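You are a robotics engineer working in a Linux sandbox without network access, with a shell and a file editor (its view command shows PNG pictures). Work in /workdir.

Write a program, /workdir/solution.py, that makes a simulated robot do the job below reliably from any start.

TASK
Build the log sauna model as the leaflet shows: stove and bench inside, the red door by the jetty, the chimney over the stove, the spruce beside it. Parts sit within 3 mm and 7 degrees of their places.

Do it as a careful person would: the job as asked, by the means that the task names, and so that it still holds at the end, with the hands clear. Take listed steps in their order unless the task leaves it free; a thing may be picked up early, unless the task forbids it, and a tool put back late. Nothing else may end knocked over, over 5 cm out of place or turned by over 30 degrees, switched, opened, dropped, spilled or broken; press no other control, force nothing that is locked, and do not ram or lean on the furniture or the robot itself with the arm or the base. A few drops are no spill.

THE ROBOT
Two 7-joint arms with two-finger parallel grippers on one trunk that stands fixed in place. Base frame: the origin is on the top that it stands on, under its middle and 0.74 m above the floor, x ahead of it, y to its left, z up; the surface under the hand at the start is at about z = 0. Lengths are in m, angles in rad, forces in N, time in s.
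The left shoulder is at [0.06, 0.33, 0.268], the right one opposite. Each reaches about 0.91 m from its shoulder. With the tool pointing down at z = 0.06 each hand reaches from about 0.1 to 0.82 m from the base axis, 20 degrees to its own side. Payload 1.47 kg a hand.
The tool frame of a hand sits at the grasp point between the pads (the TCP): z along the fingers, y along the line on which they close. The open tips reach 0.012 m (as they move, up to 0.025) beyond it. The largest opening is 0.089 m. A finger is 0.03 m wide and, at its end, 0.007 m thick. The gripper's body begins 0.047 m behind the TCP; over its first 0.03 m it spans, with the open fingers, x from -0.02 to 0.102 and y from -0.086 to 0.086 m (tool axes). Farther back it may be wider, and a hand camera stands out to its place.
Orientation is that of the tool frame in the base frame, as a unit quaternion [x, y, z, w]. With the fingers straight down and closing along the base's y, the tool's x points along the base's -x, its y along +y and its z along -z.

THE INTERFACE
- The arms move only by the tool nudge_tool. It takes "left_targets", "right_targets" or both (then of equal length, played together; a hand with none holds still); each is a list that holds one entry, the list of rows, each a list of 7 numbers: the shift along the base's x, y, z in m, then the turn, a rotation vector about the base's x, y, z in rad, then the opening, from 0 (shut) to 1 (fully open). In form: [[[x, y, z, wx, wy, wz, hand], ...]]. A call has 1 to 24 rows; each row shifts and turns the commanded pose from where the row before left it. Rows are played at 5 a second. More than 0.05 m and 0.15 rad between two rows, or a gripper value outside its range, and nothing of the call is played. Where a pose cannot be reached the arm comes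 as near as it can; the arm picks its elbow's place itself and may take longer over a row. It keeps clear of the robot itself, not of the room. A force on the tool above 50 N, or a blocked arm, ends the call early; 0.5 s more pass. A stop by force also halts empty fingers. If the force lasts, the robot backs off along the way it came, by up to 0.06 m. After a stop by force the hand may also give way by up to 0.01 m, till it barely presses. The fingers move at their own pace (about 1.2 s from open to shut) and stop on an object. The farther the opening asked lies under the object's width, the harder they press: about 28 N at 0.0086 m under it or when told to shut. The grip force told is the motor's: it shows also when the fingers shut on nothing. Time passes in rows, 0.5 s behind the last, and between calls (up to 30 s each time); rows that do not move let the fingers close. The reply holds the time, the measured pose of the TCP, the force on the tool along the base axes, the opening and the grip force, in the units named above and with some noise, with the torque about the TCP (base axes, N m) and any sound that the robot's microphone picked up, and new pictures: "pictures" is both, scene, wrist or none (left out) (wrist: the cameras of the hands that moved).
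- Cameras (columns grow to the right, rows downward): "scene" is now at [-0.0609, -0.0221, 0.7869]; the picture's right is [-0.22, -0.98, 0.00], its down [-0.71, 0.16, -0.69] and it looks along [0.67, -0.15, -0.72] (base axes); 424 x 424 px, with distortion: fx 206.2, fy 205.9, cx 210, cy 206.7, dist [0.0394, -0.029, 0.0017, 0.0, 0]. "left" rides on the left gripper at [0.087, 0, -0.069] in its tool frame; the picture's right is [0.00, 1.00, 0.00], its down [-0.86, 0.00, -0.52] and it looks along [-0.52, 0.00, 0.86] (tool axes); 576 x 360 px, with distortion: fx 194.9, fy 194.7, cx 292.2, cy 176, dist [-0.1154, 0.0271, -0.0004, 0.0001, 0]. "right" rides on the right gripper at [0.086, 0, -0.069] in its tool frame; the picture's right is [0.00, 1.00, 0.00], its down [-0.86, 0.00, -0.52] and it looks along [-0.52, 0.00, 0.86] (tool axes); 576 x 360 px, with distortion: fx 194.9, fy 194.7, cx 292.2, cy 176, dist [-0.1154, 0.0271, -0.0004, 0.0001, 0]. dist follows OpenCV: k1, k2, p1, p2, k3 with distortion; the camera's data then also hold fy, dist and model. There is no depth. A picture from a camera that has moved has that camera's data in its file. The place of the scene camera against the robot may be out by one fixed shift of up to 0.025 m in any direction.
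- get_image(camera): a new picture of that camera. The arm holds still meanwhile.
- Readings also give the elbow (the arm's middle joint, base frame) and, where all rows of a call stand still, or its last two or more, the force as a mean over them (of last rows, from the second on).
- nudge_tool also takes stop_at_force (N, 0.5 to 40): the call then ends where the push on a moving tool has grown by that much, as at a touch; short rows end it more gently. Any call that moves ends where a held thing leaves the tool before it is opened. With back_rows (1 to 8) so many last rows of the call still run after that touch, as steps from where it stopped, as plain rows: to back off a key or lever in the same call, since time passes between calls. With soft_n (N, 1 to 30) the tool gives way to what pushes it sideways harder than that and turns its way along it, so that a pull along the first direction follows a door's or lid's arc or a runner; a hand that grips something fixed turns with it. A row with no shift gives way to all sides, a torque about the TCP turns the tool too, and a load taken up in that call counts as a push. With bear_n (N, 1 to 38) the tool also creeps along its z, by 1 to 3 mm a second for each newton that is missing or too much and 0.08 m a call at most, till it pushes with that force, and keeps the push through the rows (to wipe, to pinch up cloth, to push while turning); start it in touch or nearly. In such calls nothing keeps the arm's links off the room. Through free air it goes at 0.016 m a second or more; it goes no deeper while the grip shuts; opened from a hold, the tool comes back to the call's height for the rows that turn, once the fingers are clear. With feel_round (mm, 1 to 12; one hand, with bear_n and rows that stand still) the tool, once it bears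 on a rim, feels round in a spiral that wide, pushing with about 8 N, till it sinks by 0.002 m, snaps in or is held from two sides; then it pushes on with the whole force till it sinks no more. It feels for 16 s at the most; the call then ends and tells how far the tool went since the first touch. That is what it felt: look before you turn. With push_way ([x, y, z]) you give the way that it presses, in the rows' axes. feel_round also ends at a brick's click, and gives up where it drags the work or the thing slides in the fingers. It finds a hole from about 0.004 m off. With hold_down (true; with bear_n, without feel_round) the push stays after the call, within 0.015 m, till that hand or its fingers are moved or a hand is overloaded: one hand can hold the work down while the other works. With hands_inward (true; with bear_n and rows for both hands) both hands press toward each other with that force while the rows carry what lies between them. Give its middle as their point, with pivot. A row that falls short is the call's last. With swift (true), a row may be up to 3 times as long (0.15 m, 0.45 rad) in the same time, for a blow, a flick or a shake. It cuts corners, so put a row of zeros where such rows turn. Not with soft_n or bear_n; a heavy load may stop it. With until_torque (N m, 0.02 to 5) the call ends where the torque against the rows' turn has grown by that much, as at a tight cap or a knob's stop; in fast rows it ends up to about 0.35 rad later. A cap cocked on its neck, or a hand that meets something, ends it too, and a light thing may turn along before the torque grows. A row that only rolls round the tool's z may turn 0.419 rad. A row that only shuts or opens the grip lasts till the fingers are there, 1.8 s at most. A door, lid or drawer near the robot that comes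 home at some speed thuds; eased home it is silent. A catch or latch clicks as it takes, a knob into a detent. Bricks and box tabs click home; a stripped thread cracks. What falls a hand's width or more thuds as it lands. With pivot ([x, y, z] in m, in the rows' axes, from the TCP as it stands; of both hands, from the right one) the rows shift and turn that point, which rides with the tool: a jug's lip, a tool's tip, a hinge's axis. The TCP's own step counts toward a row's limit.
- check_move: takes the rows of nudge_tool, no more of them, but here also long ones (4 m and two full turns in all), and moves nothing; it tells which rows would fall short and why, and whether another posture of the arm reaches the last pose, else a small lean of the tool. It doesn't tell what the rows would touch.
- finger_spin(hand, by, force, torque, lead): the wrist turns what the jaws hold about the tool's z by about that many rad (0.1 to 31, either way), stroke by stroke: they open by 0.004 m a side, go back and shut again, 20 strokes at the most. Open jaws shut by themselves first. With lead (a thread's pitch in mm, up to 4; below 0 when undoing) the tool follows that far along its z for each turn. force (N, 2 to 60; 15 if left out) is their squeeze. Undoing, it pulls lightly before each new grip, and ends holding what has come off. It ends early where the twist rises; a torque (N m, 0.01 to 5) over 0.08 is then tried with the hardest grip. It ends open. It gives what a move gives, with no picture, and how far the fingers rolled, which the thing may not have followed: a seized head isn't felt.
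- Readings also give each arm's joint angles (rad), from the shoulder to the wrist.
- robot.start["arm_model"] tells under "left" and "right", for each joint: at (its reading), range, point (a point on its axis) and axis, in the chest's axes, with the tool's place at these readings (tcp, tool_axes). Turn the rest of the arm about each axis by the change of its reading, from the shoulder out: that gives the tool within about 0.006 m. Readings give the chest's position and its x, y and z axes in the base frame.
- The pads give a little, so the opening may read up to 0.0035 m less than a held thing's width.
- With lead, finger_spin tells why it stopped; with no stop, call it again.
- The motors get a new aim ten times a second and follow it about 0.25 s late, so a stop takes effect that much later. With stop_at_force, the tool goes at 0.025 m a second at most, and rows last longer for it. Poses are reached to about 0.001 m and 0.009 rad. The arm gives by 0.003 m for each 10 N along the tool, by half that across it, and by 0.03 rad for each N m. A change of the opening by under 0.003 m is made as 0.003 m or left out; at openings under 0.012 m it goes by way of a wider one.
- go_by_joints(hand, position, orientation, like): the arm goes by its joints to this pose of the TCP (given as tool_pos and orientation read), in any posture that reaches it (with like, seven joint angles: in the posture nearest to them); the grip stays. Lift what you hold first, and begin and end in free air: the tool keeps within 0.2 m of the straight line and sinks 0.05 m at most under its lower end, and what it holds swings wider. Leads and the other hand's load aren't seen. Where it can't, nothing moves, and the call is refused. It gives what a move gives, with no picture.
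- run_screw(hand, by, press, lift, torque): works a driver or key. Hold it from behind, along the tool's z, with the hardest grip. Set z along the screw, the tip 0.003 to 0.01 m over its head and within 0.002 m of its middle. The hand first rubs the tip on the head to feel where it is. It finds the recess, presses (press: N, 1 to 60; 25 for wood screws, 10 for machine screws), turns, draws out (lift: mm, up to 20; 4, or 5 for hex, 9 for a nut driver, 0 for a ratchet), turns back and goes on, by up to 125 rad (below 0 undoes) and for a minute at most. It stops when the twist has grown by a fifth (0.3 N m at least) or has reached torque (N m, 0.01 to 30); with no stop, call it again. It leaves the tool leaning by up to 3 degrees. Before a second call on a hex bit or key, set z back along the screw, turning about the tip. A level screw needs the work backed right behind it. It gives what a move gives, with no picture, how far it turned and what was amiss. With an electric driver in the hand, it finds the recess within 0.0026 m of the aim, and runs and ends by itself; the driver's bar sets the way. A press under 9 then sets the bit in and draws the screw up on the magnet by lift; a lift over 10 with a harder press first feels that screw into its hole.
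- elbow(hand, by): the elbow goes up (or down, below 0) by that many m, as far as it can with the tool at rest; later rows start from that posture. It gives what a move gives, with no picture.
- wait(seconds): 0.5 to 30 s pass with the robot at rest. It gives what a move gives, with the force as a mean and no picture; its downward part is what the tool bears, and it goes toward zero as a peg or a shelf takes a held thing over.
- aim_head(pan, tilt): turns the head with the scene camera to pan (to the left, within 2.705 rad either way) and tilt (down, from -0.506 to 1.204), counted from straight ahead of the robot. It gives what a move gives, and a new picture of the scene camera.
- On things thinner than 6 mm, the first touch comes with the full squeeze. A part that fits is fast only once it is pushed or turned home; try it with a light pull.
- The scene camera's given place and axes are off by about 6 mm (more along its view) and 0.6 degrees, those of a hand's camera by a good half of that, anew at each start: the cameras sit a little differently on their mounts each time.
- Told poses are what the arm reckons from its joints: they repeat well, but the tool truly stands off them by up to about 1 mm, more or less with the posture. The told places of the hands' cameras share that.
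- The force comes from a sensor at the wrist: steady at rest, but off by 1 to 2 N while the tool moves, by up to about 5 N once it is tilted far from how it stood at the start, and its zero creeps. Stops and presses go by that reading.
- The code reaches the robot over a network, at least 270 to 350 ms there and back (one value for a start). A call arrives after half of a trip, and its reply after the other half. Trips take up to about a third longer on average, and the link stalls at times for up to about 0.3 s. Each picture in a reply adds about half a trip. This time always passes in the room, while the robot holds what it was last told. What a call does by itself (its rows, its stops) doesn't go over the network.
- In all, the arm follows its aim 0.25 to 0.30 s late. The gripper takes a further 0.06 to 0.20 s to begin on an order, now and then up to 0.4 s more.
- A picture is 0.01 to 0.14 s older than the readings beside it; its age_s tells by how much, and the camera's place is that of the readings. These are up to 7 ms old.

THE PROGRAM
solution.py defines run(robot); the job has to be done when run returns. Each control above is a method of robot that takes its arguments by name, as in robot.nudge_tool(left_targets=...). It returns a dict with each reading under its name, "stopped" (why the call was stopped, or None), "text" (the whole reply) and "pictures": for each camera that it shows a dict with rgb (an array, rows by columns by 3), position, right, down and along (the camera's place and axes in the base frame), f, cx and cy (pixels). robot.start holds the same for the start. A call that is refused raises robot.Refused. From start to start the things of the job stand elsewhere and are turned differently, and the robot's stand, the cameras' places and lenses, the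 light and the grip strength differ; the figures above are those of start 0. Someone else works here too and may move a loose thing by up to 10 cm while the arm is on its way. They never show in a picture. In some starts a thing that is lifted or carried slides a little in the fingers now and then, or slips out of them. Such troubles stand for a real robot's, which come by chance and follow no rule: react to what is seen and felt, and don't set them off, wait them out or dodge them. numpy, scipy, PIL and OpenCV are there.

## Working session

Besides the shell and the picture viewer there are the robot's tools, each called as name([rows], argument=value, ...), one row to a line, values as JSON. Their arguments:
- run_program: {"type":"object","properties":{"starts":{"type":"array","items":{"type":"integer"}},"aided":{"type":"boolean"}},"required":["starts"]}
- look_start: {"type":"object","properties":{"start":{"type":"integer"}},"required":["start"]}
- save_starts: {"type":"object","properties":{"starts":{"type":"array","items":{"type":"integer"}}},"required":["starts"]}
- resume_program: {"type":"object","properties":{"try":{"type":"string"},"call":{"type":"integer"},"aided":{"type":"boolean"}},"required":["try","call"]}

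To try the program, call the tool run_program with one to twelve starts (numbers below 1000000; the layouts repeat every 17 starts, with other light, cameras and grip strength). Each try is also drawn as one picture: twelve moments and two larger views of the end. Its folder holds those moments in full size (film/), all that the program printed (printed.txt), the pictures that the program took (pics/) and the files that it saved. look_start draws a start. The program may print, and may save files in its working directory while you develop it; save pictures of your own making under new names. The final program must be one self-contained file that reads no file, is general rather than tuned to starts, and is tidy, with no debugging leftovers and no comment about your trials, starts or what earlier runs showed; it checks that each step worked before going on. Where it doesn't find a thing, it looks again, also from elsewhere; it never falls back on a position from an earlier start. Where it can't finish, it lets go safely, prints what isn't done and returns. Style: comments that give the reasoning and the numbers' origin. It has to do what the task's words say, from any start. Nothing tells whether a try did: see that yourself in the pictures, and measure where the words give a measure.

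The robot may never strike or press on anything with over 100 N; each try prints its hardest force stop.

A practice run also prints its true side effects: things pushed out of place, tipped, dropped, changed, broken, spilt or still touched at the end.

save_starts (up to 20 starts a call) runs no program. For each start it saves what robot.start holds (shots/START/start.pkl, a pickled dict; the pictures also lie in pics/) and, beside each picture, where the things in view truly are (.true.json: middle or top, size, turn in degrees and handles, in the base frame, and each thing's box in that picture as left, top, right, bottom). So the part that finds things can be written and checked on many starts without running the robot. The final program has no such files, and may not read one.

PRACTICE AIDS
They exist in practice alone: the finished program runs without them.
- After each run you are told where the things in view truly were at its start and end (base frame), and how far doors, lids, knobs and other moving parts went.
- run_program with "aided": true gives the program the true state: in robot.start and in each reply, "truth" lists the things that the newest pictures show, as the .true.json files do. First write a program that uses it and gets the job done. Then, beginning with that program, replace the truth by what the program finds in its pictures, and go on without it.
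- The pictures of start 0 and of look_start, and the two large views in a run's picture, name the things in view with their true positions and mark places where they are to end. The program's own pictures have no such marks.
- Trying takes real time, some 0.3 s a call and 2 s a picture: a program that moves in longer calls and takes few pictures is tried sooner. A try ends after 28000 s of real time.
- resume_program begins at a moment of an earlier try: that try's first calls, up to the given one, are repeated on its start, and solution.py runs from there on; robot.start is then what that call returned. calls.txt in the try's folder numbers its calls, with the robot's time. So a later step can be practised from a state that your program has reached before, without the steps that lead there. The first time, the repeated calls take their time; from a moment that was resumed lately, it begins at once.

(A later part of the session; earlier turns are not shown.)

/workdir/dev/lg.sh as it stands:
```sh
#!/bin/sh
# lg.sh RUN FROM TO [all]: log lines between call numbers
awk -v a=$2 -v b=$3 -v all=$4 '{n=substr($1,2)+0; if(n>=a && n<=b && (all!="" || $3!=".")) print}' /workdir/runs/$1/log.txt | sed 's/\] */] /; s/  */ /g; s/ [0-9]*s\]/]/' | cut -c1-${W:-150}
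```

```bash
cd /workdir; dev/lg.sh 013_start33 33 60 all | grep -v 'log \[' | tail -52; echo; dev/lg.sh 013_start33 137 146 all; echo;  dev/lg.sh 013_start29 66 75 all; dev/lg.sh 013_start29 113 119 all;  dev/lg.sh 013_start29 155 159 all | head -7
```

```text
[33] examine roof [391, -866, 35] yaw 161 tilt 4 s0.47
[34] . r travel/go t107 [ 365.5 -866.9 141.7] o88.9 [ 0.1 0.2 -0.1] 
[35] . r play/look t108 [ 365.7 -866.1 141.4] o88.9 [ 0.3 0. -0.1] 
[36] . r travel/go t113 [ 399.3 -838.8 140.3] o88.9 [0.1 0. 0. ] 
[37] . r play/look t114 [ 399.2 -839. 140.3] o88.9 [ 0.2 0. -0.1] 
[38] . r travel/go t120 [ 348.9 -836.5 131.1] o88.9 [ 0.5 0.1 -0.2] 
[39] . r play/look t121 [ 348.6 -836.4 130.6] o88.9 [ 0.6 0.1 -0.1] 
[39] confirm True roof [390, -866, 34] yaw 160 tilt 4 s0.57 [-0.8 -0.1 -1.1 1.4 6.3 -6.1] 0
[39] note examine roof [390, -866, 34] yaw 160 tilt 4 s0.57
[39] examine spruce [405, -174, 40] yaw -4 tilt 0 s0.42
[40] . r travel/go t128 [ 413.8 -196.6 114.1] o88.9 [ 0.3 -0.2 -0.5] 
[41] . r play/look t129 [ 414. -196.8 114.1] o88.9 [ 0.2 -0.1 -0.4] 
[42] . r travel/go t134 [ 395.1 -150.8 114.7] o88.9 [ 0.4 0.1 -0.2] 
[43] . r play/look t135 [ 395.1 -150.8 114.8] o88.9 [ 0.4 0. -0.1] 
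[44] . r travel/go t137 [ 393.5 -159.6 117. ] o88.9 [ 0.2 -0.1 -0.4] 
[45] . r play/look t138 [ 393.7 -159.5 117.1] o88.9 [ 0.2 -0.1 -0.4] 
[45] confirm False spruce [405, -174, 40] yaw -4 tilt 0 s0.25 [0. 0. 0. 0. 0. 0.] 0
[45] note examine spruce [405, -174, 40] yaw -4 tilt 0 s0.25
[45] examine stove [709, -885, 17] yaw 87 tilt 0 s0.53
[46] . r play/slide t143 [ 393. -159.6 134.4] o88.9 [ 0.2 -0.2 -0.3] 
[47] . r travel/go t146 [ 702.1 -848.3 140.3] o88.9 [ 0.5 0.1 -0.1] 
[48] . r play/slide t148 [ 701.2 -849.2 135.2] o88.9 [ 0.5 0.2 -0.5] stopped in row 2 (right hand): the arm was blocked (upper arm on something outsid
[48] Trying again, since the hand met something on its way down.
[48] == step 0 bench 1
[48] examine stove [709, -885, 17] yaw 87 tilt 0 s0.53
[49] . r travel/go t149 [ 701.3 -849. 138.8] o88.9 [ 0.7 -0.2 -0.5] 
[50] . r play/slide t150 [ 700.9 -850.7 136.4] o88.9 [ 0.7 -0.5 0.4] stopped in row 2 (right hand): the arm was blocked (upper arm on something outsid
[50] Trying again, since the hand met something on its way down.
[50] == step 0 bench 2
[50] examine stove [709, -885, 17] yaw 87 tilt 0 s0.53
[51] . r travel/go t152 [ 701.6 -848.2 139.1] o88.9 [0.6 0. 0.1] 
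[52] . r play/slide t153 [ 701.5 -849.8 135.4] o88.9 [ 0.5 0.1 -0.3] stopped in row 2 (right hand): the arm was blocked (upper arm on something outsid
[52] Trying again, since the hand met something on its way down.
[52] == step 0 bench 3
[52] examine stove [709, -885, 17] yaw 87 tilt 0 s0.53
[53] . r travel/go t154 [ 700.5 -849.4 138.5] o88.9 [ 0.3 -0.2 -0.1] 
[54] . r play/slide t156 [ 701.5 -850. 135.2] o88.9 [ 0.8 -0.4 0.2] stopped in row 2 (right hand): the arm was blocked (upper arm on something outside
[54] Trying again, since the hand met something on its way down.
[54] == step 0 bench 4
[54] examine stove [709, -885, 17] yaw 87 tilt 0 s0.53
[55] . r travel/go t157 [ 700.9 -849.1 138.2] o88.9 [ 0.6 -0.3 -0.1] 
[56] . r play/slide t159 [ 701.2 -850.1 132.7] o88.9 [ 0.6 -0.1 -0.3] stopped in row 2 (right hand): the arm was blocked (upper arm on something outsi
[56] Trying again, since the hand met something on its way down.
[56] == step 0 bench 5
[57] . r play/slide t162 [ 695.6 -850.2 301.2] o88.9 [ 0.5 0. -0.3] stopped in row 9 (right hand): the arm was blocked (upper arm on something outside
[57] Trying again, since stopped in row 9 (right hand): the arm was blocked (upper arm on something outside); the commanded pose is now the measured o
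[57] == step 0 bench 6
[58] . r play/slide t163 [ 694.5 -849. 321.2] o88.9 [ 0.5 0. -0.1] 
[59] . l play/slide t164 [299.6 719.8 349.7] o88.9 [-0.1 0.1 0.1] 
[60] . r travel/go t166 [ 713.2 -814.9 325.8] o88.9 [ 0.4 0. -0.1] stopped (right hand): the arm was blocked (upper arm on something outside); the com
[60] Trying again, since stopped (right hand): the arm was blocked (upper arm on something outside); the commanded pose is now the measured one.
[60] == step 0 bench 7

[137] . r play/slide t380 [ 555.4 -389.3 160.6] o88.5 [ 0. -0.6 0. ] 
[138] . r travel/go t384 [ 686. -882.9 159.4] o88.5 [ 0.2 -0.4 -0.8] 
[139] . r play/slide t388 [ 687.9 -885.3 90.4] o88.5 [ 0.3 -0.4 -0.4] 
[140] . r play/look t389 [ 687.9 -885.4 90.3] o88.5 [ 0.3 -0.5 -0.4] 
[140] confirm True stove [711, -885, 17] yaw 84 tilt 1 s0.32 [ 1.7 -0.1 -0.1 0.2 -0.7 -1.8] 0
[141] . r play/open_to t391 [ 685.5 -885.7 103.2] o36.1 [ 0.3 -0.4 -0.7] stopped in row 1 (right hand): the arm was blocked (upper arm on something ou
[142] . r play/slide t394 [ 687.3 -887.6 105.3] o36.1 [-0.1 -0.7 -0.6] stopped in row 7 (right hand): the arm was blocked (upper arm on something outs
[143] . r play/slide t396 [ 687. -887.2 150. ] o36.1 [ 0.6 -0.6 -0.3] 
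[143] examine stove [711, -885, 17] yaw 84 tilt 1 s0.32
[144] . r play/open_to t398 [ 687.1 -887.3 150. ] o88.9 [ 0.5 -0.6 -0.3] 
[145] . r travel/go t400 [ 703.3 -849.2 135.4] o88.9 [ 0.2 -0.5 -0.4] 
[146] . r play/slide t403 [ 703.5 -850.4 80. ] o88.9 [ 0.2 -0.6 -0.1] 

[66] . r play/slide t200 [ 662.7 -716.9 134.8] o88.8 [ 0. 0.2 -0.4] 
[67] . r travel/go t204 [ 717.8 -729.4 134.8] o88.8 [-0.1 0.3 -0.4] 
[68] . r play/slide t207 [ 716.9 -730.8 90.6] o88.8 [ 0.2 0.5 -0.4] 
[69] . r play/look t208 [ 717.1 -731.1 90.3] o88.8 [-0.1 0.2 -0.6] 
[69] confirm True short log [712, -727, 7] yaw 76 tilt 90 s0.74 [ 0.4 -0. 0.2 -0.3 -0.1 2.2] 0
[70] . r play/open_to t211 [ 716.6 -731.1 90. ] o0.0 [ 0.3 0.4 -0.4] 
[71] . r play/slide t213 [ 718.1 -731.8 74. ] o0.0 [ 0. 0.1 -0.6] 
[72] . r play/slide t214 [ 717.9 -731.7 65. ] o0.0 [ 0. 0.6 -0.2] stopped in row 4 (right hand): the arm was blocked (upper arm on something outside);
[73] . r play/slide t216 [ 718.3 -731.7 110.9] o0.0 [-0.1 0.3 -0.4] 
[73] examine short log [712, -727, 7] yaw 76 tilt 90 s0.74
[74] . r play/open_to t219 [ 717.9 -731.8 110.6] o88.8 [ 0. 0.4 -0.2] 
[75] . r play/slide t221 [ 717.5 -732.2 133.8] o88.8 [ 0.1 0.4 -0.3] 
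[113] . r play/open_to t321 [ 717.7 -731.3 88. ] o0.0 [ 0. 0.7 -0.5] 
[114] . r play/slide t323 [ 717.3 -731.7 74.1] o0.0 [ 0.1 0.7 -0.4] 
[115] . r play/slide t325 [ 717.8 -731.2 54.9] o0.0 [-0.1 0.5 -0.6] 
[116] . r play/slide t327 [ 718.1 -731.8 42.5] o0.0 [-0.9 1.4 2.7] 
[117] . r play/slide t331 [ 725.3 -673.6 42.3] o0.0 [-0.6 -0.9 7.2] 
[118] . r play/slide t333 [ 723.8 -670.4 77.5] o0.0 [ 0. 0.7 -0.8] 
[118] examine short log [720, -674, 9] yaw 112 tilt 90 s0.74
[119] . r play/open_to t336 [ 723.7 -670.4 77. ] o88.8 [-0.2 0.7 -0.6] 
[155] . r play/slide t432 [ 718.9 -662. 33.9] o33.7 [-0.2 1.4 -1.1] 
[156] . r play/open_to t434 [ 719. -662.2 34. ] o19.6 [ 0.2 0.9 -0.7] 
[157] . r play/slide t436 [ 718.1 -661.2 77.4] o19.6 [ 0.3 1.1 -1.2] 
[158] . r play/look t437 [ 718.1 -661.4 77.4] o19.6 [ 0.1 1.3 -1.3] 
[158] load 0.89 0.89 [-0.2 -0.2 -0.1 0.7 -1.5 0. ] [-0.1 -0.2 -0.3 1.7 -2. 0.3] 19.6
[159] . r play/slide t439 [ 718.5 -661.1 161. ] o19.6 [-0.1 0.9 -1. ] 
[159] Trying again, since the robot refused a move: it found no way there; nothing moved.
```

```bash
cd /workdir && ls && wc -l src/*.py dev/*.py
```

```text
__pycache__
dev
mk.sh
pics
runs
shots
solution.py
src
start0
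tr.py
v
   204 src/10_geometry.py
   245 src/20_parts.py
   139 src/30_reach.py
   121 src/40_camera.py
   141 src/45_fit.py
   282 src/50_search.py
   305 src/55_plan.py
   137 src/60_arm.py
   242 src/70_workshop.py
   299 src/80_job.py
    16 dev/ba.py
    27 dev/basic.py
    43 dev/collect.py
   158 dev/explore2.py
   123 dev/fit0.py
    74 dev/fit1.py
    26 dev/geo.py
     8 dev/hook.py
     7 dev/jobs.py
    69 dev/kin.py
    89 dev/load.py
    14 dev/m1.py
    24 dev/m2.py
    30 dev/m3.py
     8 dev/m4.py
     9 dev/map.py
    10 dev/sheet.py
    10 dev/t1.py
    17 dev/t10.py
    22 dev/t11.py
    17 dev/t2.py
    48 dev/t3.py
    26 dev/t4.py
    21 dev/t5.py
    30 dev/t6.py
    20 dev/t7.py
    16 dev/t8.py
     6 dev/t9.py
    82 dev/tail.py
  3165 total
```

```bash
cd /workdir && cat src/10_geometry.py src/20_parts.py src/30_reach.py
```

```text
import functools
import itertools
from types import SimpleNamespace

import cv2
import numpy as np
from scipy.ndimage import minimum_filter
from scipy.optimize import linprog
from scipy.spatial import ConvexHull
from scipy.spatial.transform import Rotation

MM = 1e-3
DEG = np.pi / 180
UP = np.array([0.0, 0.0, 1.0])


class Trouble(Exception):
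    """A step did not work; the caller may look again and retry."""


# ---------------------------------------------------------------------------
# Poses (4 x 4 matrices) and convex bodies
# ---------------------------------------------------------------------------

def pose(position=(0, 0, 0), rotation=np.eye(3)):
    """A pose, or a stack of poses from stacks of positions and rotations."""
    position, rotation = np.asarray(position, float), np.asarray(rotation, float)
    T = np.zeros(np.broadcast_shapes(position.shape[:-1], rotation.shape[:-2]) + (4, 4))
    T[..., :3, :3], T[..., :3, 3], T[..., 3, 3] = rotation, position, 1
    return T


def turn(x=0.0, y=0.0, z=0.0):
    """Rotation matrix of a rotation vector (or a stack of them)."""
    return Rotation.from_rotvec(np.stack(np.broadcast_arrays(x, y, z), -1).astype(float)).as_matrix()


def inverse(T):
    return np.linalg.inv(T)


def apply(T, points):
    """Points moved by a pose; a stack of poses gives a stack of point sets."""
    origin = T[:3, 3] if T.ndim == 2 else T[..., None, :3, 3]
    return np.asarray(points) @ np.swapaxes(T[..., :3, :3], -1, -2) + origin


def shifted(T, shift):
    return pose(T[..., :3, 3] + shift, T[..., :3, :3])


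def twisted(T, twist):
    """T shifted by twist[:3] and turned by twist[3:] about its own origin (base axes)."""
    twist = np.asarray(twist)
    return pose(T[..., :3, 3] + twist[..., :3], turn(*twist[..., 3:].T) @ T[..., :3, :3])


def twist_between(A, B):
    """The twist that takes pose A to pose B."""
    rotation = Rotation.from_matrix(B[..., :3, :3] @ np.swapaxes(A[..., :3, :3], -1, -2))
    return np.concatenate([B[..., :3, 3] - A[..., :3, 3], rotation.as_rotvec()], -1)


def gap(A, B):
    """Distance and angle between two poses."""
    twist = twist_between(A, B)
    return length(twist[..., :3]), length(twist[..., 3:])


def length(v):
    return np.linalg.norm(v, axis=-1)


def unit(v):
    return v / (length(v)[..., None] + 1e-12)


def turn_onto(a, b):
    """The smallest rotation that takes direction a to direction b."""
    return Rotation.align_vectors([b], [a])[0].as_matrix()


class Solid:
    """A convex body of one colour, from its corner points in mm."""

    def __init__(self, points, colour):
        points = np.array(points, float) * MM
        hull = ConvexHull(points)
        self.colour = colour
        self.corners = points[hull.vertices]
        self.triangles = points[hull.simplices]
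        _, first = np.unique(np.round(hull.equations, 5) + 0.0, axis=0, return_index=True)
        self.planes = hull.equations[first]

    def edges(self):
        """Both ends and both face normals of each edge."""
        on_plane = np.abs(self.corners @ self.planes[:, :3].T + self.planes[:, 3]) < 1e-6
        for a, b in itertools.combinations(range(len(self.corners)), 2):
            faces = np.flatnonzero(on_plane[a] & on_plane[b])
            if len(faces) == 2:
                yield self.corners[a], self.corners[b], *self.planes[faces, :3]


def box(x0, x1, y0, y1, z0, z1, colour):
    return Solid(list(itertools.product((x0, x1), (y0, y1), (z0, z1))), colour)


def prism(outline, start, end, colour, axis=0):
    """An outline drawn out along the given axis."""
    return Solid([np.insert(np.array(p, float), axis, s) for p in outline for s in (start, end)], colour)


def circle(radius, sides, x=0.0, y=0.0):
    angles = (np.arange(sides) + 0.5) * 2 * np.pi / sides
    return [(x + radius * np.cos(a), y + radius * np.sin(a)) for a in angles]


def cone(r0, r1, z0, z1, colour, sides=16, x=0.0, y=0.0):
    return Solid([(*p, z) for r, z in ((r0, z0), (r1, z1)) for p in circle(r, sides, x, y)], colour)


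class Shape:
    """A union of convex solids."""

    def __init__(self, solids, spacing=2 * MM):
        self.solids, self.spacing = solids, spacing
        self.corners = np.vstack([s.corners for s in solids])
        self.low, self.high = self.corners.min(0), self.corners.max(0)
        self.middle = (self.low + self.high) / 2
        self.radius = length(self.corners - self.middle).max()
        self.colours = np.array([s.colour for s in solids])
        most = max(len(s.planes) for s in solids)
        self.planes = np.array([np.resize(s.planes, (most, 4)) for s in solids])

    def depths(self, points):
        """Distance of points outside each solid (below 0: inside), as its planes tell it."""
        flat = self.planes.reshape(-1, 4)
        heights = np.asarray(points) @ flat[:, :3].T + flat[:, 3]
        return heights.reshape(*heights.shape[:-1], *self.planes.shape[:2]).max(-1)

    def crossings(self, points, rays):
        """Where the lines point + t * ray enter and leave each solid (enter > leave: a miss)."""
        flat, size = self.planes.reshape(-1, 4), (-1, *self.planes.shape[:2])
        height = (points @ flat[:, :3].T + flat[:, 3]).reshape(size)
        rate = (rays @ flat[:, :3].T).reshape(size) + 1e-12
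        t = -height / rate
        return np.where(rate < 0, t, -np.inf).max(2), np.where(rate > 0, t, np.inf).min(2)

    def hides(self, points, eye):
        """Which of the points (own frame) lie behind this shape for the eye."""
        rays = eye - points
        hidden = length(np.cross(self.middle - points, unit(rays))) < self.radius
        if hidden.any():
            enter, leave = self.crossings(points[hidden], rays[hidden])
            hidden[hidden] = (np.maximum(enter, 0) < np.minimum(leave, 1)).any(1)
        return hidden

    @functools.cache
    def skin(self, spacing):
        """Points all over the surface, the corners among them."""
        points = []
        for a, b, c in np.vstack([s.triangles for s in self.solids]):
            n = int(2 * max(length(b - a), length(c - a), length(c - b)) / spacing) + 1
            i, j = np.triu_indices(n + 1)
            points.append(a + np.outer(i, b - a) / n + np.outer(n - j, c - a) / n)
        points = np.vstack(points)
        _, first = np.unique(np.round(points / spacing), axis=0, return_index=True)
        points = np.unique(np.round(np.vstack([self.corners, points[first]]), 6), axis=0)
        return points[self.depths(points).min(1) > -0.1 * MM]

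    def balance(self):
        """The centre of its volume."""
        points = np.random.default_rng(0).uniform(self.low, self.high, (5000, 3))
        return points[self.depths(points).min(1) < 0].mean(0)

    def edges(self):
        """Points along the edges that a camera can see, each with its direction and its two faces."""
        rows = []
        for solid in self.solids:
            for a, b, n1, n2 in solid.edges():
                count = round(length(b - a) / self.spacing)
                rows += [(a + (b - a) * (k + 0.5) / count, unit(b - a), n1, n2) for k in range(count)]
        point, along, n1, n2 = np.array(rows).transpose(1, 0, 2)
        # A small circle round the edge tells a true edge from a buried one
        # and from a flush joint between solids of one colour.
        angles = (np.arange(36) + 0.5) * np.pi / 18
        ring = np.cos(angles)[:, None] * n1[:, None] + np.sin(angles)[:, None] * np.cross(along, n1)[:, None]
        depth = np.stack([self.depths(point + 0.05 * MM * ring[:, k]) for k in range(36)], 1)
        filled = depth.min(2) < 0
        colour = np.unique(self.colours, return_inverse=True)[1][depth.argmin(2)]
        rim = filled & ~(np.roll(filled, 1, 1) & np.roll(filled, -1, 1))
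        two_colours = np.where(rim, colour, -1).max(1) > np.where(rim, colour, 99).min(1)
        bend = np.abs(filled.sum(1) - 18) * 10 * DEG
        keep = (filled.sum(1) < 36) & ((bend > 15 * DEG) | two_colours)
        return SimpleNamespace(
            point=point[keep], along=along[keep], n1=n1[keep], n2=n2[keep],
            outward=unit(-(ring * filled[..., None]).sum(1))[keep],
            convex=filled.sum(1)[keep] < 17,
            # Chamfers and the facets of a round body show only where they form the outline.
            sharp=((bend > 55 * DEG) | two_colours)[keep])


# ---------------------------------------------------------------------------
# The kit. Sizes in mm, measured by fitting these solids to close pictures.
# ---------------------------------------------------------------------------

CABIN_X, CABIN_Y = -22, 18      # middle of the cabin on the plinth; the water lies toward -y
END_WALL, SIDE_WALL = 62, 42    # from that middle to the walls, and so to the logs' notches
NOTCH = 7.6                     # half a notch; a log is 14 wide
COURSE = 20                     # from one log of a wall to the next
LAWN, SOCKET_FLOOR = 20, 12     # heights on the plinth
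STOVE_AT, BENCH_AT, SPRUCE_AT = (13, 18), (-55, 18), (92, 30)
COLLAR_X = 35                   # from the roof's middle to the chimney's collar
TRAY_HEIGHT = 9 * MM


def runs_between_notches(half_length, notch_at):
    return ((-half_length, -notch_at - NOTCH), (-notch_at + NOTCH, notch_at - NOTCH),
            (notch_at + NOTCH, half_length))


def log_shape(half_length, notch_at, door=False):
    top = 9.8
    section = [(sy * y, sz * z) for sy in (1, -1) for sz in (1, -1) for y, z in ((7, top - 2), (5, top))]
    solids = [prism(section, a, b, "wood") for a, b in runs_between_notches(half_length, notch_at)]
    solids += [box(x - NOTCH, x + NOTCH, -7, 7, -4.4, 4.4, "wood") for x in (-notch_at, notch_at)]
    if door:
        solids += [box(-15, 15, 5.6 * s, 8 * s, -9.2, 9.2, "red") for s in (1, -1)]
    return Shape(solids)


def gable_shape():
    solids = [prism([(-60, 4.8), (60, 4.8), (60, 7), (0, 43), (-60, 7)], -7, 7, "wood", axis=1)]
    solids += [box(a, b, -7, 7, 0, 4.8, "wood") for a, b in runs_between_notches(60, SIDE_WALL)]
    return Shape(solids + [box(-7, 7, -7.15, 7.15, 14, 28, "glass")])


def roof_shape():
    def on_slope(x0, x1, y0, y1):
        return prism([(y, z) for y in (y0, y1) for z in (47.7 - 0.6 * abs(y), 59.6)], x0, x1, "slate")

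    a, b, c, d = COLLAR_X + np.array([-13.4, -9.3, 9.3, 13.4])
    solids = [prism([(0, 43), (72 * s, 0), (74.3 * s, 3.12), (0, 47.7)], -85, 85, "slate") for s in (1, -1)]
    solids += [on_slope(-85, a, -6, 6), on_slope(d, 85, -6, 6), on_slope(a, b, -9.3, 9.3),
               on_slope(c, d, -9.3, 9.3), on_slope(a, d, 9.3, 13.4), on_slope(a, d, -13.4, -9.3)]
    # The beam underneath drops between the gables and so sets the roof's place.
    return Shape(solids + [box(-54.4, 54.4, -4, 4, 29, 41, "wood")], 3 * MM)


def block_with_lead_in(x, y, height, colour):
    """A block whose foot is chamfered to find its socket."""
    levels = ((1, 0), (0, 1), (0, height))
    return Solid([(sx * (x - c), sy * (y - c), z) for sx in (1, -1) for sy in (1, -1) for c, z in levels], colour)


def stove_shape():
    stones = [cone(3.6, 3.0, 30.7, 35, "stone", 10, 4 * sx, 4 * sy) for sx in (1, -1) for sy in (1, -1)]
    return Shape([block_with_lead_in(11, 11, 30.7, "iron")] + stones, 1.5 * MM)


def bench_shape():
    return Shape([block_with_lead_in(13, 22, 19, "pale"), box(-13, 0.7, -22, 22, 19, 31.7, "pale")], 1.5 * MM)


def chimney_shape():
    return Shape([block_with_lead_in(9, 9, 37.8, "brick"), box(-10, 10, -10, 10, 37.8, 40.4, "stone"),
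                  box(-4.5, 4.5, -4.5, 4.5, 40.4, 40.6, "iron")], 1.5 * MM)


def spruce_shape():
    tiers = ((14.7, 13.5, 16, 28.6), (12.5, 10.7, 28.6, 40), (9.7, 7.8, 40, 53), (6.8, 4.5, 53, 66.7))
    return Shape([block_with_lead_in(10, 10, 8, "grass"), cone(4, 4, 8, 16, "bark", 12)]
                 + [cone(*tier, "fir") for tier in tiers], 1.5 * MM)


def plinth_shape():
    def layer(x0, x1, y0, y1, holes, colour):
        solids = []
        for a, b, c, d in holes:
            solids += [box(*xy, SOCKET_FLOOR, LAWN, colour) for xy in ((x0, a, y0, y1), (a, b, y0, c), (a, b, d, y1))]
            x0 = b
        return solids + [box(x0, x1, y0, y1, SOCKET_FLOOR, LAWN, colour)]

    def socket(at, x, y):
        return at[0] - x, at[0] + x, at[1] - y, at[1] + y

    floor = (CABIN_X - END_WALL, CABIN_X + END_WALL, CABIN_Y - 49, CABIN_Y + 49)
    solids = [box(-115, 115, -90, 90, 2, SOCKET_FLOOR, "red"), box(-115, 115, -90, -62, SOCKET_FLOOR, 20.2, "water"),
              box(-56, 12, -51.5, -34, LAWN, 22.7, "wood"), box(-33, -11, -88.3, -51.5, LAWN, 22.4, "wood"),
              box(-50, 50, -50, 50, -0.6, 2, "red")]
    solids += layer(-115, 115, -62, 90, [floor, socket(SPRUCE_AT, 10.4, 10.4)], "grass")
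    solids += layer(*floor, [socket(BENCH_AT, 13.4, 22.4), socket(STOVE_AT, 11.4, 11.4)], "pale")
    for x in floor[:2]:
        section = [(x + s * w, z) for s in (1, -1) for w, z in ((7, LAWN), (7, 27.8), (5, 29.9))]
        solids += [prism(section, CABIN_Y + a, CABIN_Y + b, "wood", axis=1)
                   for a, b in runs_between_notches(60, SIDE_WALL)]
        solids += [box(x - 7, x + 7, y - NOTCH, y + NOTCH, LAWN, 24, "wood")
                   for y in (CABIN_Y - SIDE_WALL, CABIN_Y + SIDE_WALL)]
    return Shape(solids, 3 * MM)


def tray_shape(x, y):
    """A board with a felt on it."""
    return Shape([box(-x, x, -y, y, 0, 8.4, "pale"), box(4 - x, x - 4, 4 - y, y - 4, 8.4, 8.7, "felt")], 5 * MM)


LEAFLET_FACE = pose(rotation=turn(y=-30 * DEG))    # an A3 board that leans back, from its lower edge's middle


def leaflet_shape():
    def sheet(back, front, left, right, low, high, colour):
        return Solid(apply(LEAFLET_FACE, box(back, front, left, right, low, high, colour).corners) / MM, colour)

    gussets = [prism([(-5, 0), (-160, 0), (-120, 200)], y - 3, y + 3, "white", axis=1) for y in (-140, 140)]
    return Shape([sheet(-4, 0, -211, 211, 3, 300, "white"), sheet(0, 0.2, 112, 175, 28, 83, "iron"),
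                  box(-165, -2, -211, 211, 0, 3, "white")] + gussets, 4 * MM)


def leaflet_marks():
    """Points on the leaflet's twelve pictures, on the paper between them and on its dark plan view."""
    def spots(across, up, reach):
        return apply(LEAFLET_FACE, MM * np.array([(0, a + i, b + j) for a in across for b in up
                                                  for i, j in circle(reach, 3)]))

    rows = (50, 125, 215)
    return {"white": spots((-203, -102, 0, 102, 203), rows, 3), "print": spots((-152, -51, 51, 152), rows, 10),
            "iron": spots((128, 143, 158), (42, 55, 68), 5)}


class Kind:
    """A sort of thing: its shape, the turns that leave it alike, the sides that it can lie on
    (as the way down in its own frame, upright first) and the lines along which jaws may close on it."""

    def __init__(self, name, shape, symmetries=(), downs=((0, 0, -1),), grip_axes=(), clarity=1.0):
        self.name, self.shape = name, shape
        self.clarity = clarity      # how well it stands out in pictures, against a wooden part
        self.symmetries = pose(rotation=[turn()] + list(symmetries))
        self.downs = unit(np.array(downs, float))
        self.grip_axes = unit(np.array(grip_axes, float).reshape(-1, 3))
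        self.is_part = len(grip_axes) > 0

    def resting(self, down, x, y, yaw, ground):
        """Pose(s) of the thing lying on that side with its middle over (x, y)."""
        lying = turn_onto(down, -UP)
        height = -((self.shape.corners - self.shape.middle) @ lying[2]).min()
        middle = np.stack(np.broadcast_arrays(x, y, ground + height), -1)
        return pose(middle, turn(z=yaw) @ lying) @ pose(-self.shape.middle)


X, Y, Z = np.eye(3)
HALF_TURNS = [turn(*np.pi * axis) for axis in (X, Y, Z)]
QUARTER_TURNS = [turn(z=k * np.pi / 2) for k in (1, 2, 3)]
ROUND_ABOUT = [np.array([np.cos(a), np.sin(a), 0]) for a in np.arange(8) * np.pi / 8]

PLINTH = Kind("plinth", plinth_shape())
NARROW_TRAY = Kind("narrow tray", tray_shape(153, 97), HALF_TURNS[2:])
WIDE_TRAY = Kind("wide tray", tray_shape(148.5, 160), HALF_TURNS[2:])
TRAYS = (NARROW_TRAY, WIDE_TRAY)
LEAFLET = Kind("leaflet", leaflet_shape())
DOOR_LOG = Kind("door log", log_shape(80, END_WALL, door=True), HALF_TURNS, [-Z, Y], [Y, Z])
LONG_LOG = Kind("long log", log_shape(80, END_WALL), HALF_TURNS, [-Z, Y], [Y, Z])
SHORT_LOG = Kind("short log", log_shape(60, SIDE_WALL), HALF_TURNS, [-Z, Y], [Y, Z])
GABLE = Kind("gable", gable_shape(), HALF_TURNS[2:], [-Z, Y, (0.6, 0, 1)], [Y, Z])
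ROOF = Kind("roof", roof_shape(), [], [-Z], [Y], clarity=0.75)
STOVE = Kind("stove", stove_shape(), QUARTER_TURNS, [-Z, X, Z], [X, Y, Z], clarity=0.55)
BENCH = Kind("bench", bench_shape(), [], [-Z, -X, X, Y, -Y, (1, 0, 1), Z], [X, Y, Z])
CHIMNEY = Kind("chimney", chimney_shape(), QUARTER_TURNS, [-Z, (1, 0, -0.027), Z], [X, Y, Z], clarity=0.8)
# A fallen spruce rests on its crown, tip down by 11 degrees, at any roll.
SPRUCE = Kind("spruce", spruce_shape(), QUARTER_TURNS, [-Z] + [a + 0.2 * Z for a in ROUND_ABOUT[:4]], ROUND_ABOUT,
              clarity=0.7)


def building_steps():
    """The leaflet's steps in their order: (kind, its place on the plinth)."""
    def at(x, y, z, yaw=0.0):
        return pose(np.array([x, y, z]) * MM, turn(z=yaw))

    steps = [(BENCH, at(*BENCH_AT, SOCKET_FLOOR)), (STOVE, at(*STOVE_AT, SOCKET_FLOOR))]
    for course in range(3):
        # Side walls start on the lawn, end walls on the sills, half a log higher.
        z = LAWN + 0.3 + (course + 0.5) * COURSE
        steps += [(DOOR_LOG, at(CABIN_X, CABIN_Y - SIDE_WALL, z)), (LONG_LOG, at(CABIN_X, CABIN_Y + SIDE_WALL, z))]
        kind, z = (SHORT_LOG, z + COURSE / 2) if course < 2 else (GABLE, z)
        steps += [(kind, at(CABIN_X + side * END_WALL, CABIN_Y, z, np.pi / 2)) for side in (-1, 1)]
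    return steps + [(ROOF, at(CABIN_X, CABIN_Y, z)), (SPRUCE, at(*SPRUCE_AT, SOCKET_FLOOR)),
                    (CHIMNEY, at(CABIN_X + COLLAR_X, CABIN_Y, z + 47.7))]


# ---------------------------------------------------------------------------
# The hand, in its tool frame
# ---------------------------------------------------------------------------

FULL_OPENING = 0.0887
CAMERA_MOUNT = pose([0.0867, 0, -0.069], turn(-0.4254, -0.4256, 1.5282))    # as the robot tells it


def fingertip(opening):
    """How far the tips reach past the TCP. Each finger swings on 55 mm links, which gives
    the stated 12 mm when open and 25 mm when nearly shut."""
    return np.sqrt(0.055 ** 2 - (opening / 2 - 0.009) ** 2) - 0.030


def hand_pose(position, yaw, pitch=0.0):
    """Fingers down and the camera on the side of yaw; pitch tilts the fingers toward that side."""
    return pose(position, turn(z=yaw) @ turn(y=-np.asarray(pitch)) @ np.diag([1.0, -1, -1]))


@functools.cache
def _hand_shape(opening_mm):
    def link(a, b, radius, half_width):
        return prism(circle(radius, 8, *a) + circle(radius, 8, *b), -half_width, half_width, "finger")

    y, tip = opening_mm / 2, fingertip(opening_mm * MM) / MM
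    root, joint = np.array([35, -91]), np.array([y + 26, tip - 61])
    way = (joint - root) / 55
    knuckle = root + 38 * way + 19 * np.array([way[1], -way[0]])
    solids = []
    for s in (1, -1):
        side = np.array([s, 1])
        inner = (joint + (-15, 15)) * side
        solids += [box(-16, 16, s * y, s * (y + 7), tip - 40, tip, "pad"),
                   box(-8, 8, s * (y + 7), s * (y + 14), tip - 45, tip - 11, "pad"),
                   link(inner, joint * side, 7.5, 8), link(joint * side, knuckle * side, 7.5, 7),
                   link(knuckle * side, root * side, 7.5, 7), link(inner, (20 * s, -76), 6.5, 15)]
    solids += [prism([(-22, -53), (22, -53), (36, -150), (-36, -150)], -48, 48, "body", axis=1),
               box(-54, -25, -18, 18, -122, -78, "body"), cone(42, 42, -200, -150, "body", 8),
               prism([(80, -58), (105, -72), (92, -96), (30, -135), (25, -120), (68, -75)], -16, 16, "camera", axis=1)]
    return Shape(solids)


def hand_shape(opening):
    return _hand_shape(round(opening / MM))


@functools.cache
def _hand_points(opening_mm):
    solids = _hand_shape(opening_mm).solids
    pads = Shape([solid for solid in solids if solid.colour == "pad"]).skin(6 * MM)
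    rest = Shape([solid for solid in solids if solid.colour != "pad"]).skin(14 * MM)
    return pads.astype(np.float32), rest.astype(np.float32)


def hand_points(opening):
    """Points on the fingers' ends, and points on the rest of the hand."""
    return _hand_points(round(opening / MM))


# ---------------------------------------------------------------------------
# Reach and room
# ---------------------------------------------------------------------------

class Chain:
    """One arm's kinematics, from the model that the robot gives of itself."""

    def __init__(self, start, side):
        model = start["arm_model"][side]
        chest = pose(start["chest position"], np.transpose(start["chest axes"]))
        self.at = np.array(model["at"])
        self.points = apply(chest, model["point"])
        self.axes = unit(np.array(model["axis"]) @ chest[:3, :3].T)
        self.tool = chest @ pose(model["tcp"], Rotation.from_matrix(np.transpose(model["tool_axes"])).as_matrix())
        self.shoulder = self.points[0]
        # Plans stay off the joints' ends, where the arm swings its elbow down to go on,
        # and off the straight elbow (0.4 rad), where it cannot follow a row.
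        self.low, self.high = np.array(model["range"]).T + [[0.3], [-0.3]]
        self.low[3] = 0.6

    def forward(self, joints):
        """Tool poses, and each joint's point and axis, for a stack of postures."""
        rotation, shift, points, axes = np.eye(3)[None], np.zeros((len(joints), 3)), [], []
        for point, axis, angle in zip(self.points, self.axes, (joints - self.at).T[..., None, None]):
            points.append(rotation @ point + shift)
            axes.append(np.broadcast_to(rotation @ axis, shift.shape))
            cross = np.cross(np.eye(3), axis)
            rotation = rotation @ (np.eye(3) + np.sin(angle) * cross + (1 - np.cos(angle)) * (cross @ cross))
            shift = points[-1] - rotation @ point
        return pose(shift, rotation) @ self.tool, np.stack(points, 1), np.stack(axes, 1)

    def solve(self, tools, seed=None):
        """Postures with the elbow at its highest (third joint at 0) and whether they reach the poses."""
        joints = self.rough_postures(tools) if seed is None else np.array(seed, float)
        joints[:, 2] = 0
        busy = np.arange(len(tools))
        for _ in range(25):
            reached, points, axes = self.forward(joints[busy])
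            error = twist_between(reached, tools[busy]) * [1, 1, 1, 0.3, 0.3, 0.3]
            jacobian = np.concatenate([np.cross(axes, reached[:, None, :3, 3] - points), 0.3 * axes], 2)
            jacobian[:, 2] = 0
            damped = jacobian.transpose(0, 2, 1) @ jacobian + 1e-4 * np.eye(6)
            step = (jacobian @ np.linalg.solve(damped, error[..., None]))[..., 0]
            joints[busy] += step / np.maximum(1, np.abs(step).max(1, keepdims=True) / 0.5)
            joints[:, 3] = np.maximum(joints[:, 3], 0.5)
            busy = busy[length(error) > 0.5 * MM]
            if not len(busy):
                break
        joints[:, 6] = (joints[:, 6] + np.pi) % (2 * np.pi) - np.pi
        reaches = ((joints > self.low) & (joints < self.high)).all(1)
        reaches[busy] = False
        return joints, reaches

    def rough_postures(self, tools):
        """A half-bent arm that faces each pose's wrist, with the hand rolled to suit."""
        way = apply(tools, [[0, 0, -0.25]])[:, 0] - self.shoulder
        joints = np.tile([0, 0.3, 0, 1.6, 0, 1.2, 0], (len(tools), 1))
        joints[:, 0] = self.axes[0, 2] * np.arctan2(way[:, 1], way[:, 0])
        roll = Rotation.from_matrix((inverse(self.forward(joints)[0]) @ tools)[:, :3, :3]).as_quat()
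        sense = np.sign(self.axes[6] @ self.tool[:3, 2])
        joints[:, 6] = sense * 2 * np.arctan(roll[:, 2] / (roll[:, 3] + 1e-12))
        return joints

    def spine(self, joints):
        """Points along the middle of the arm's tubes, which are about LINK_RADIUS thick."""
        tools, points, axes = self.forward(joints)
        shoulder, upper, elbow, wrist, flange = (points[:, j] for j in (0, 2, 3, 4, 6))
        # The upper arm leaves the shoulder on the right-hand side and bends back to the middle.
        side = shoulder - 0.065 * axes[:, 1]
        bend = side + 0.12 * unit(upper - shoulder)
        corner = wrist + axes[:, 4] * ((elbow - wrist) * axes[:, 4]).sum(1, keepdims=True)
        lines = ((shoulder, upper), (side, bend), (elbow, corner), (corner, wrist), (wrist, flange))
        return np.concatenate([np.linspace(a, b, n, axis=1) for (a, b), n in zip(lines, (12, 5, 3, 9, 4))], 1)


LINK_RADIUS = 0.05
LINK_UNDERSIDE = LINK_RADIUS * np.array([(*p, -np.sqrt(1 - r * r)) for r, n in ((0, 1), (0.6, 6), (0.95, 8))
                                         for p in circle(r, n)])


class Relief:
    """A height map of the table and what stands on it, with cells of 1 mm. A pose that is free
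    in such a map can also be reached from straight above, which is how the hands come and go."""

    def __init__(self, things, area=((0.1, 0.85), (-1.2, 1.0)), floor=0.0):
        self.corner, self.floor = np.array(area)[:, 0], floor
        self.height = np.full(np.rint(np.ptp(area, axis=1) / MM).astype(int), floor, np.float32)
        self.widened = {0: self.height}
        for thing in things:
            self.add(thing)

    def add(self, thing):
        self.widened = {0: self.height}
        for solid in thing.shape.solids:
            self.add_solid(solid, thing.pose)

    def add_solid(self, solid, place):
        (i0, i1), (j0, j1) = ((cells.min(), cells.max() + 1) for cells in self.cells(apply(place, solid.corners)))
        x, y = np.ogrid[i0:i1, j0:j1]
        x, y = x * MM + self.corner[0], y * MM + self.corner[1]
        top, bottom = np.inf, -np.inf
        for a, b, c, d in solid.planes @ inverse(place):
            z = -(a * x + b * y + d) / (c + 1e-12)
            top, bottom = (np.minimum(top, z), bottom) if c + 1e-12 > 0 else (top, np.maximum(bottom, z))
        window = self.height[i0:i1, j0:j1]
        np.maximum(window, np.where(top >= bottom, top, self.floor), out=window, casting="unsafe")

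    def cells(self, points):
        return [((points[..., k] - corner) / MM + 0.5).clip(0, size - 1).astype(int)
                for k, (corner, size) in enumerate(zip(self.corner.tolist(), self.height.shape))]

    def under(self, points, margin=0):
        """The greatest height within so many mm of each point."""
        if margin not in self.widened:
            disc = cv2.getStructuringElement(cv2.MORPH_ELLIPSE if margin < 8 else cv2.MORPH_RECT, (2 * margin + 1,) * 2)
            self.widened[margin] = cv2.dilate(self.height, disc)
        i, j = self.cells(points)
        return self.widened[margin].ravel()[i * self.height.shape[1] + j]

    def headroom(self, points, margin):
        """For each set of points, how far it could sink with that margin to the sides."""
        return (points[..., 2] - self.under(points, margin)).min(-1)

    def let_down(self, shape, place, pivot):
        """The pose in which a thing comes to rest if its weight acts at the pivot: it may lean on a tray's edge."""
        for _ in range(3):
            points = apply(place, shape.skin(4 * MM))
            centre = apply(place, shape.middle) + pivot
            lifts = np.c_[np.ones(len(points)), (points - centre)[:, :2]]
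            lift, slope_x, slope_y = linprog([1, 0, 0], -lifts, points[:, 2] - self.under(points),
                                             bounds=[(None, None), (-0.15, 0.15), (-0.15, 0.15)]).x
            place = twisted(pose(centre), [0, 0, lift, slope_y, -slope_x, 0]) @ pose(-centre) @ place
        return place

    def arm_headroom(self, chain, joints, margin=4):
        points = chain.spine(joints)[:, :, None] + LINK_UNDERSIDE
        return self.headroom(points.reshape(len(joints), -1, 3), margin)
```

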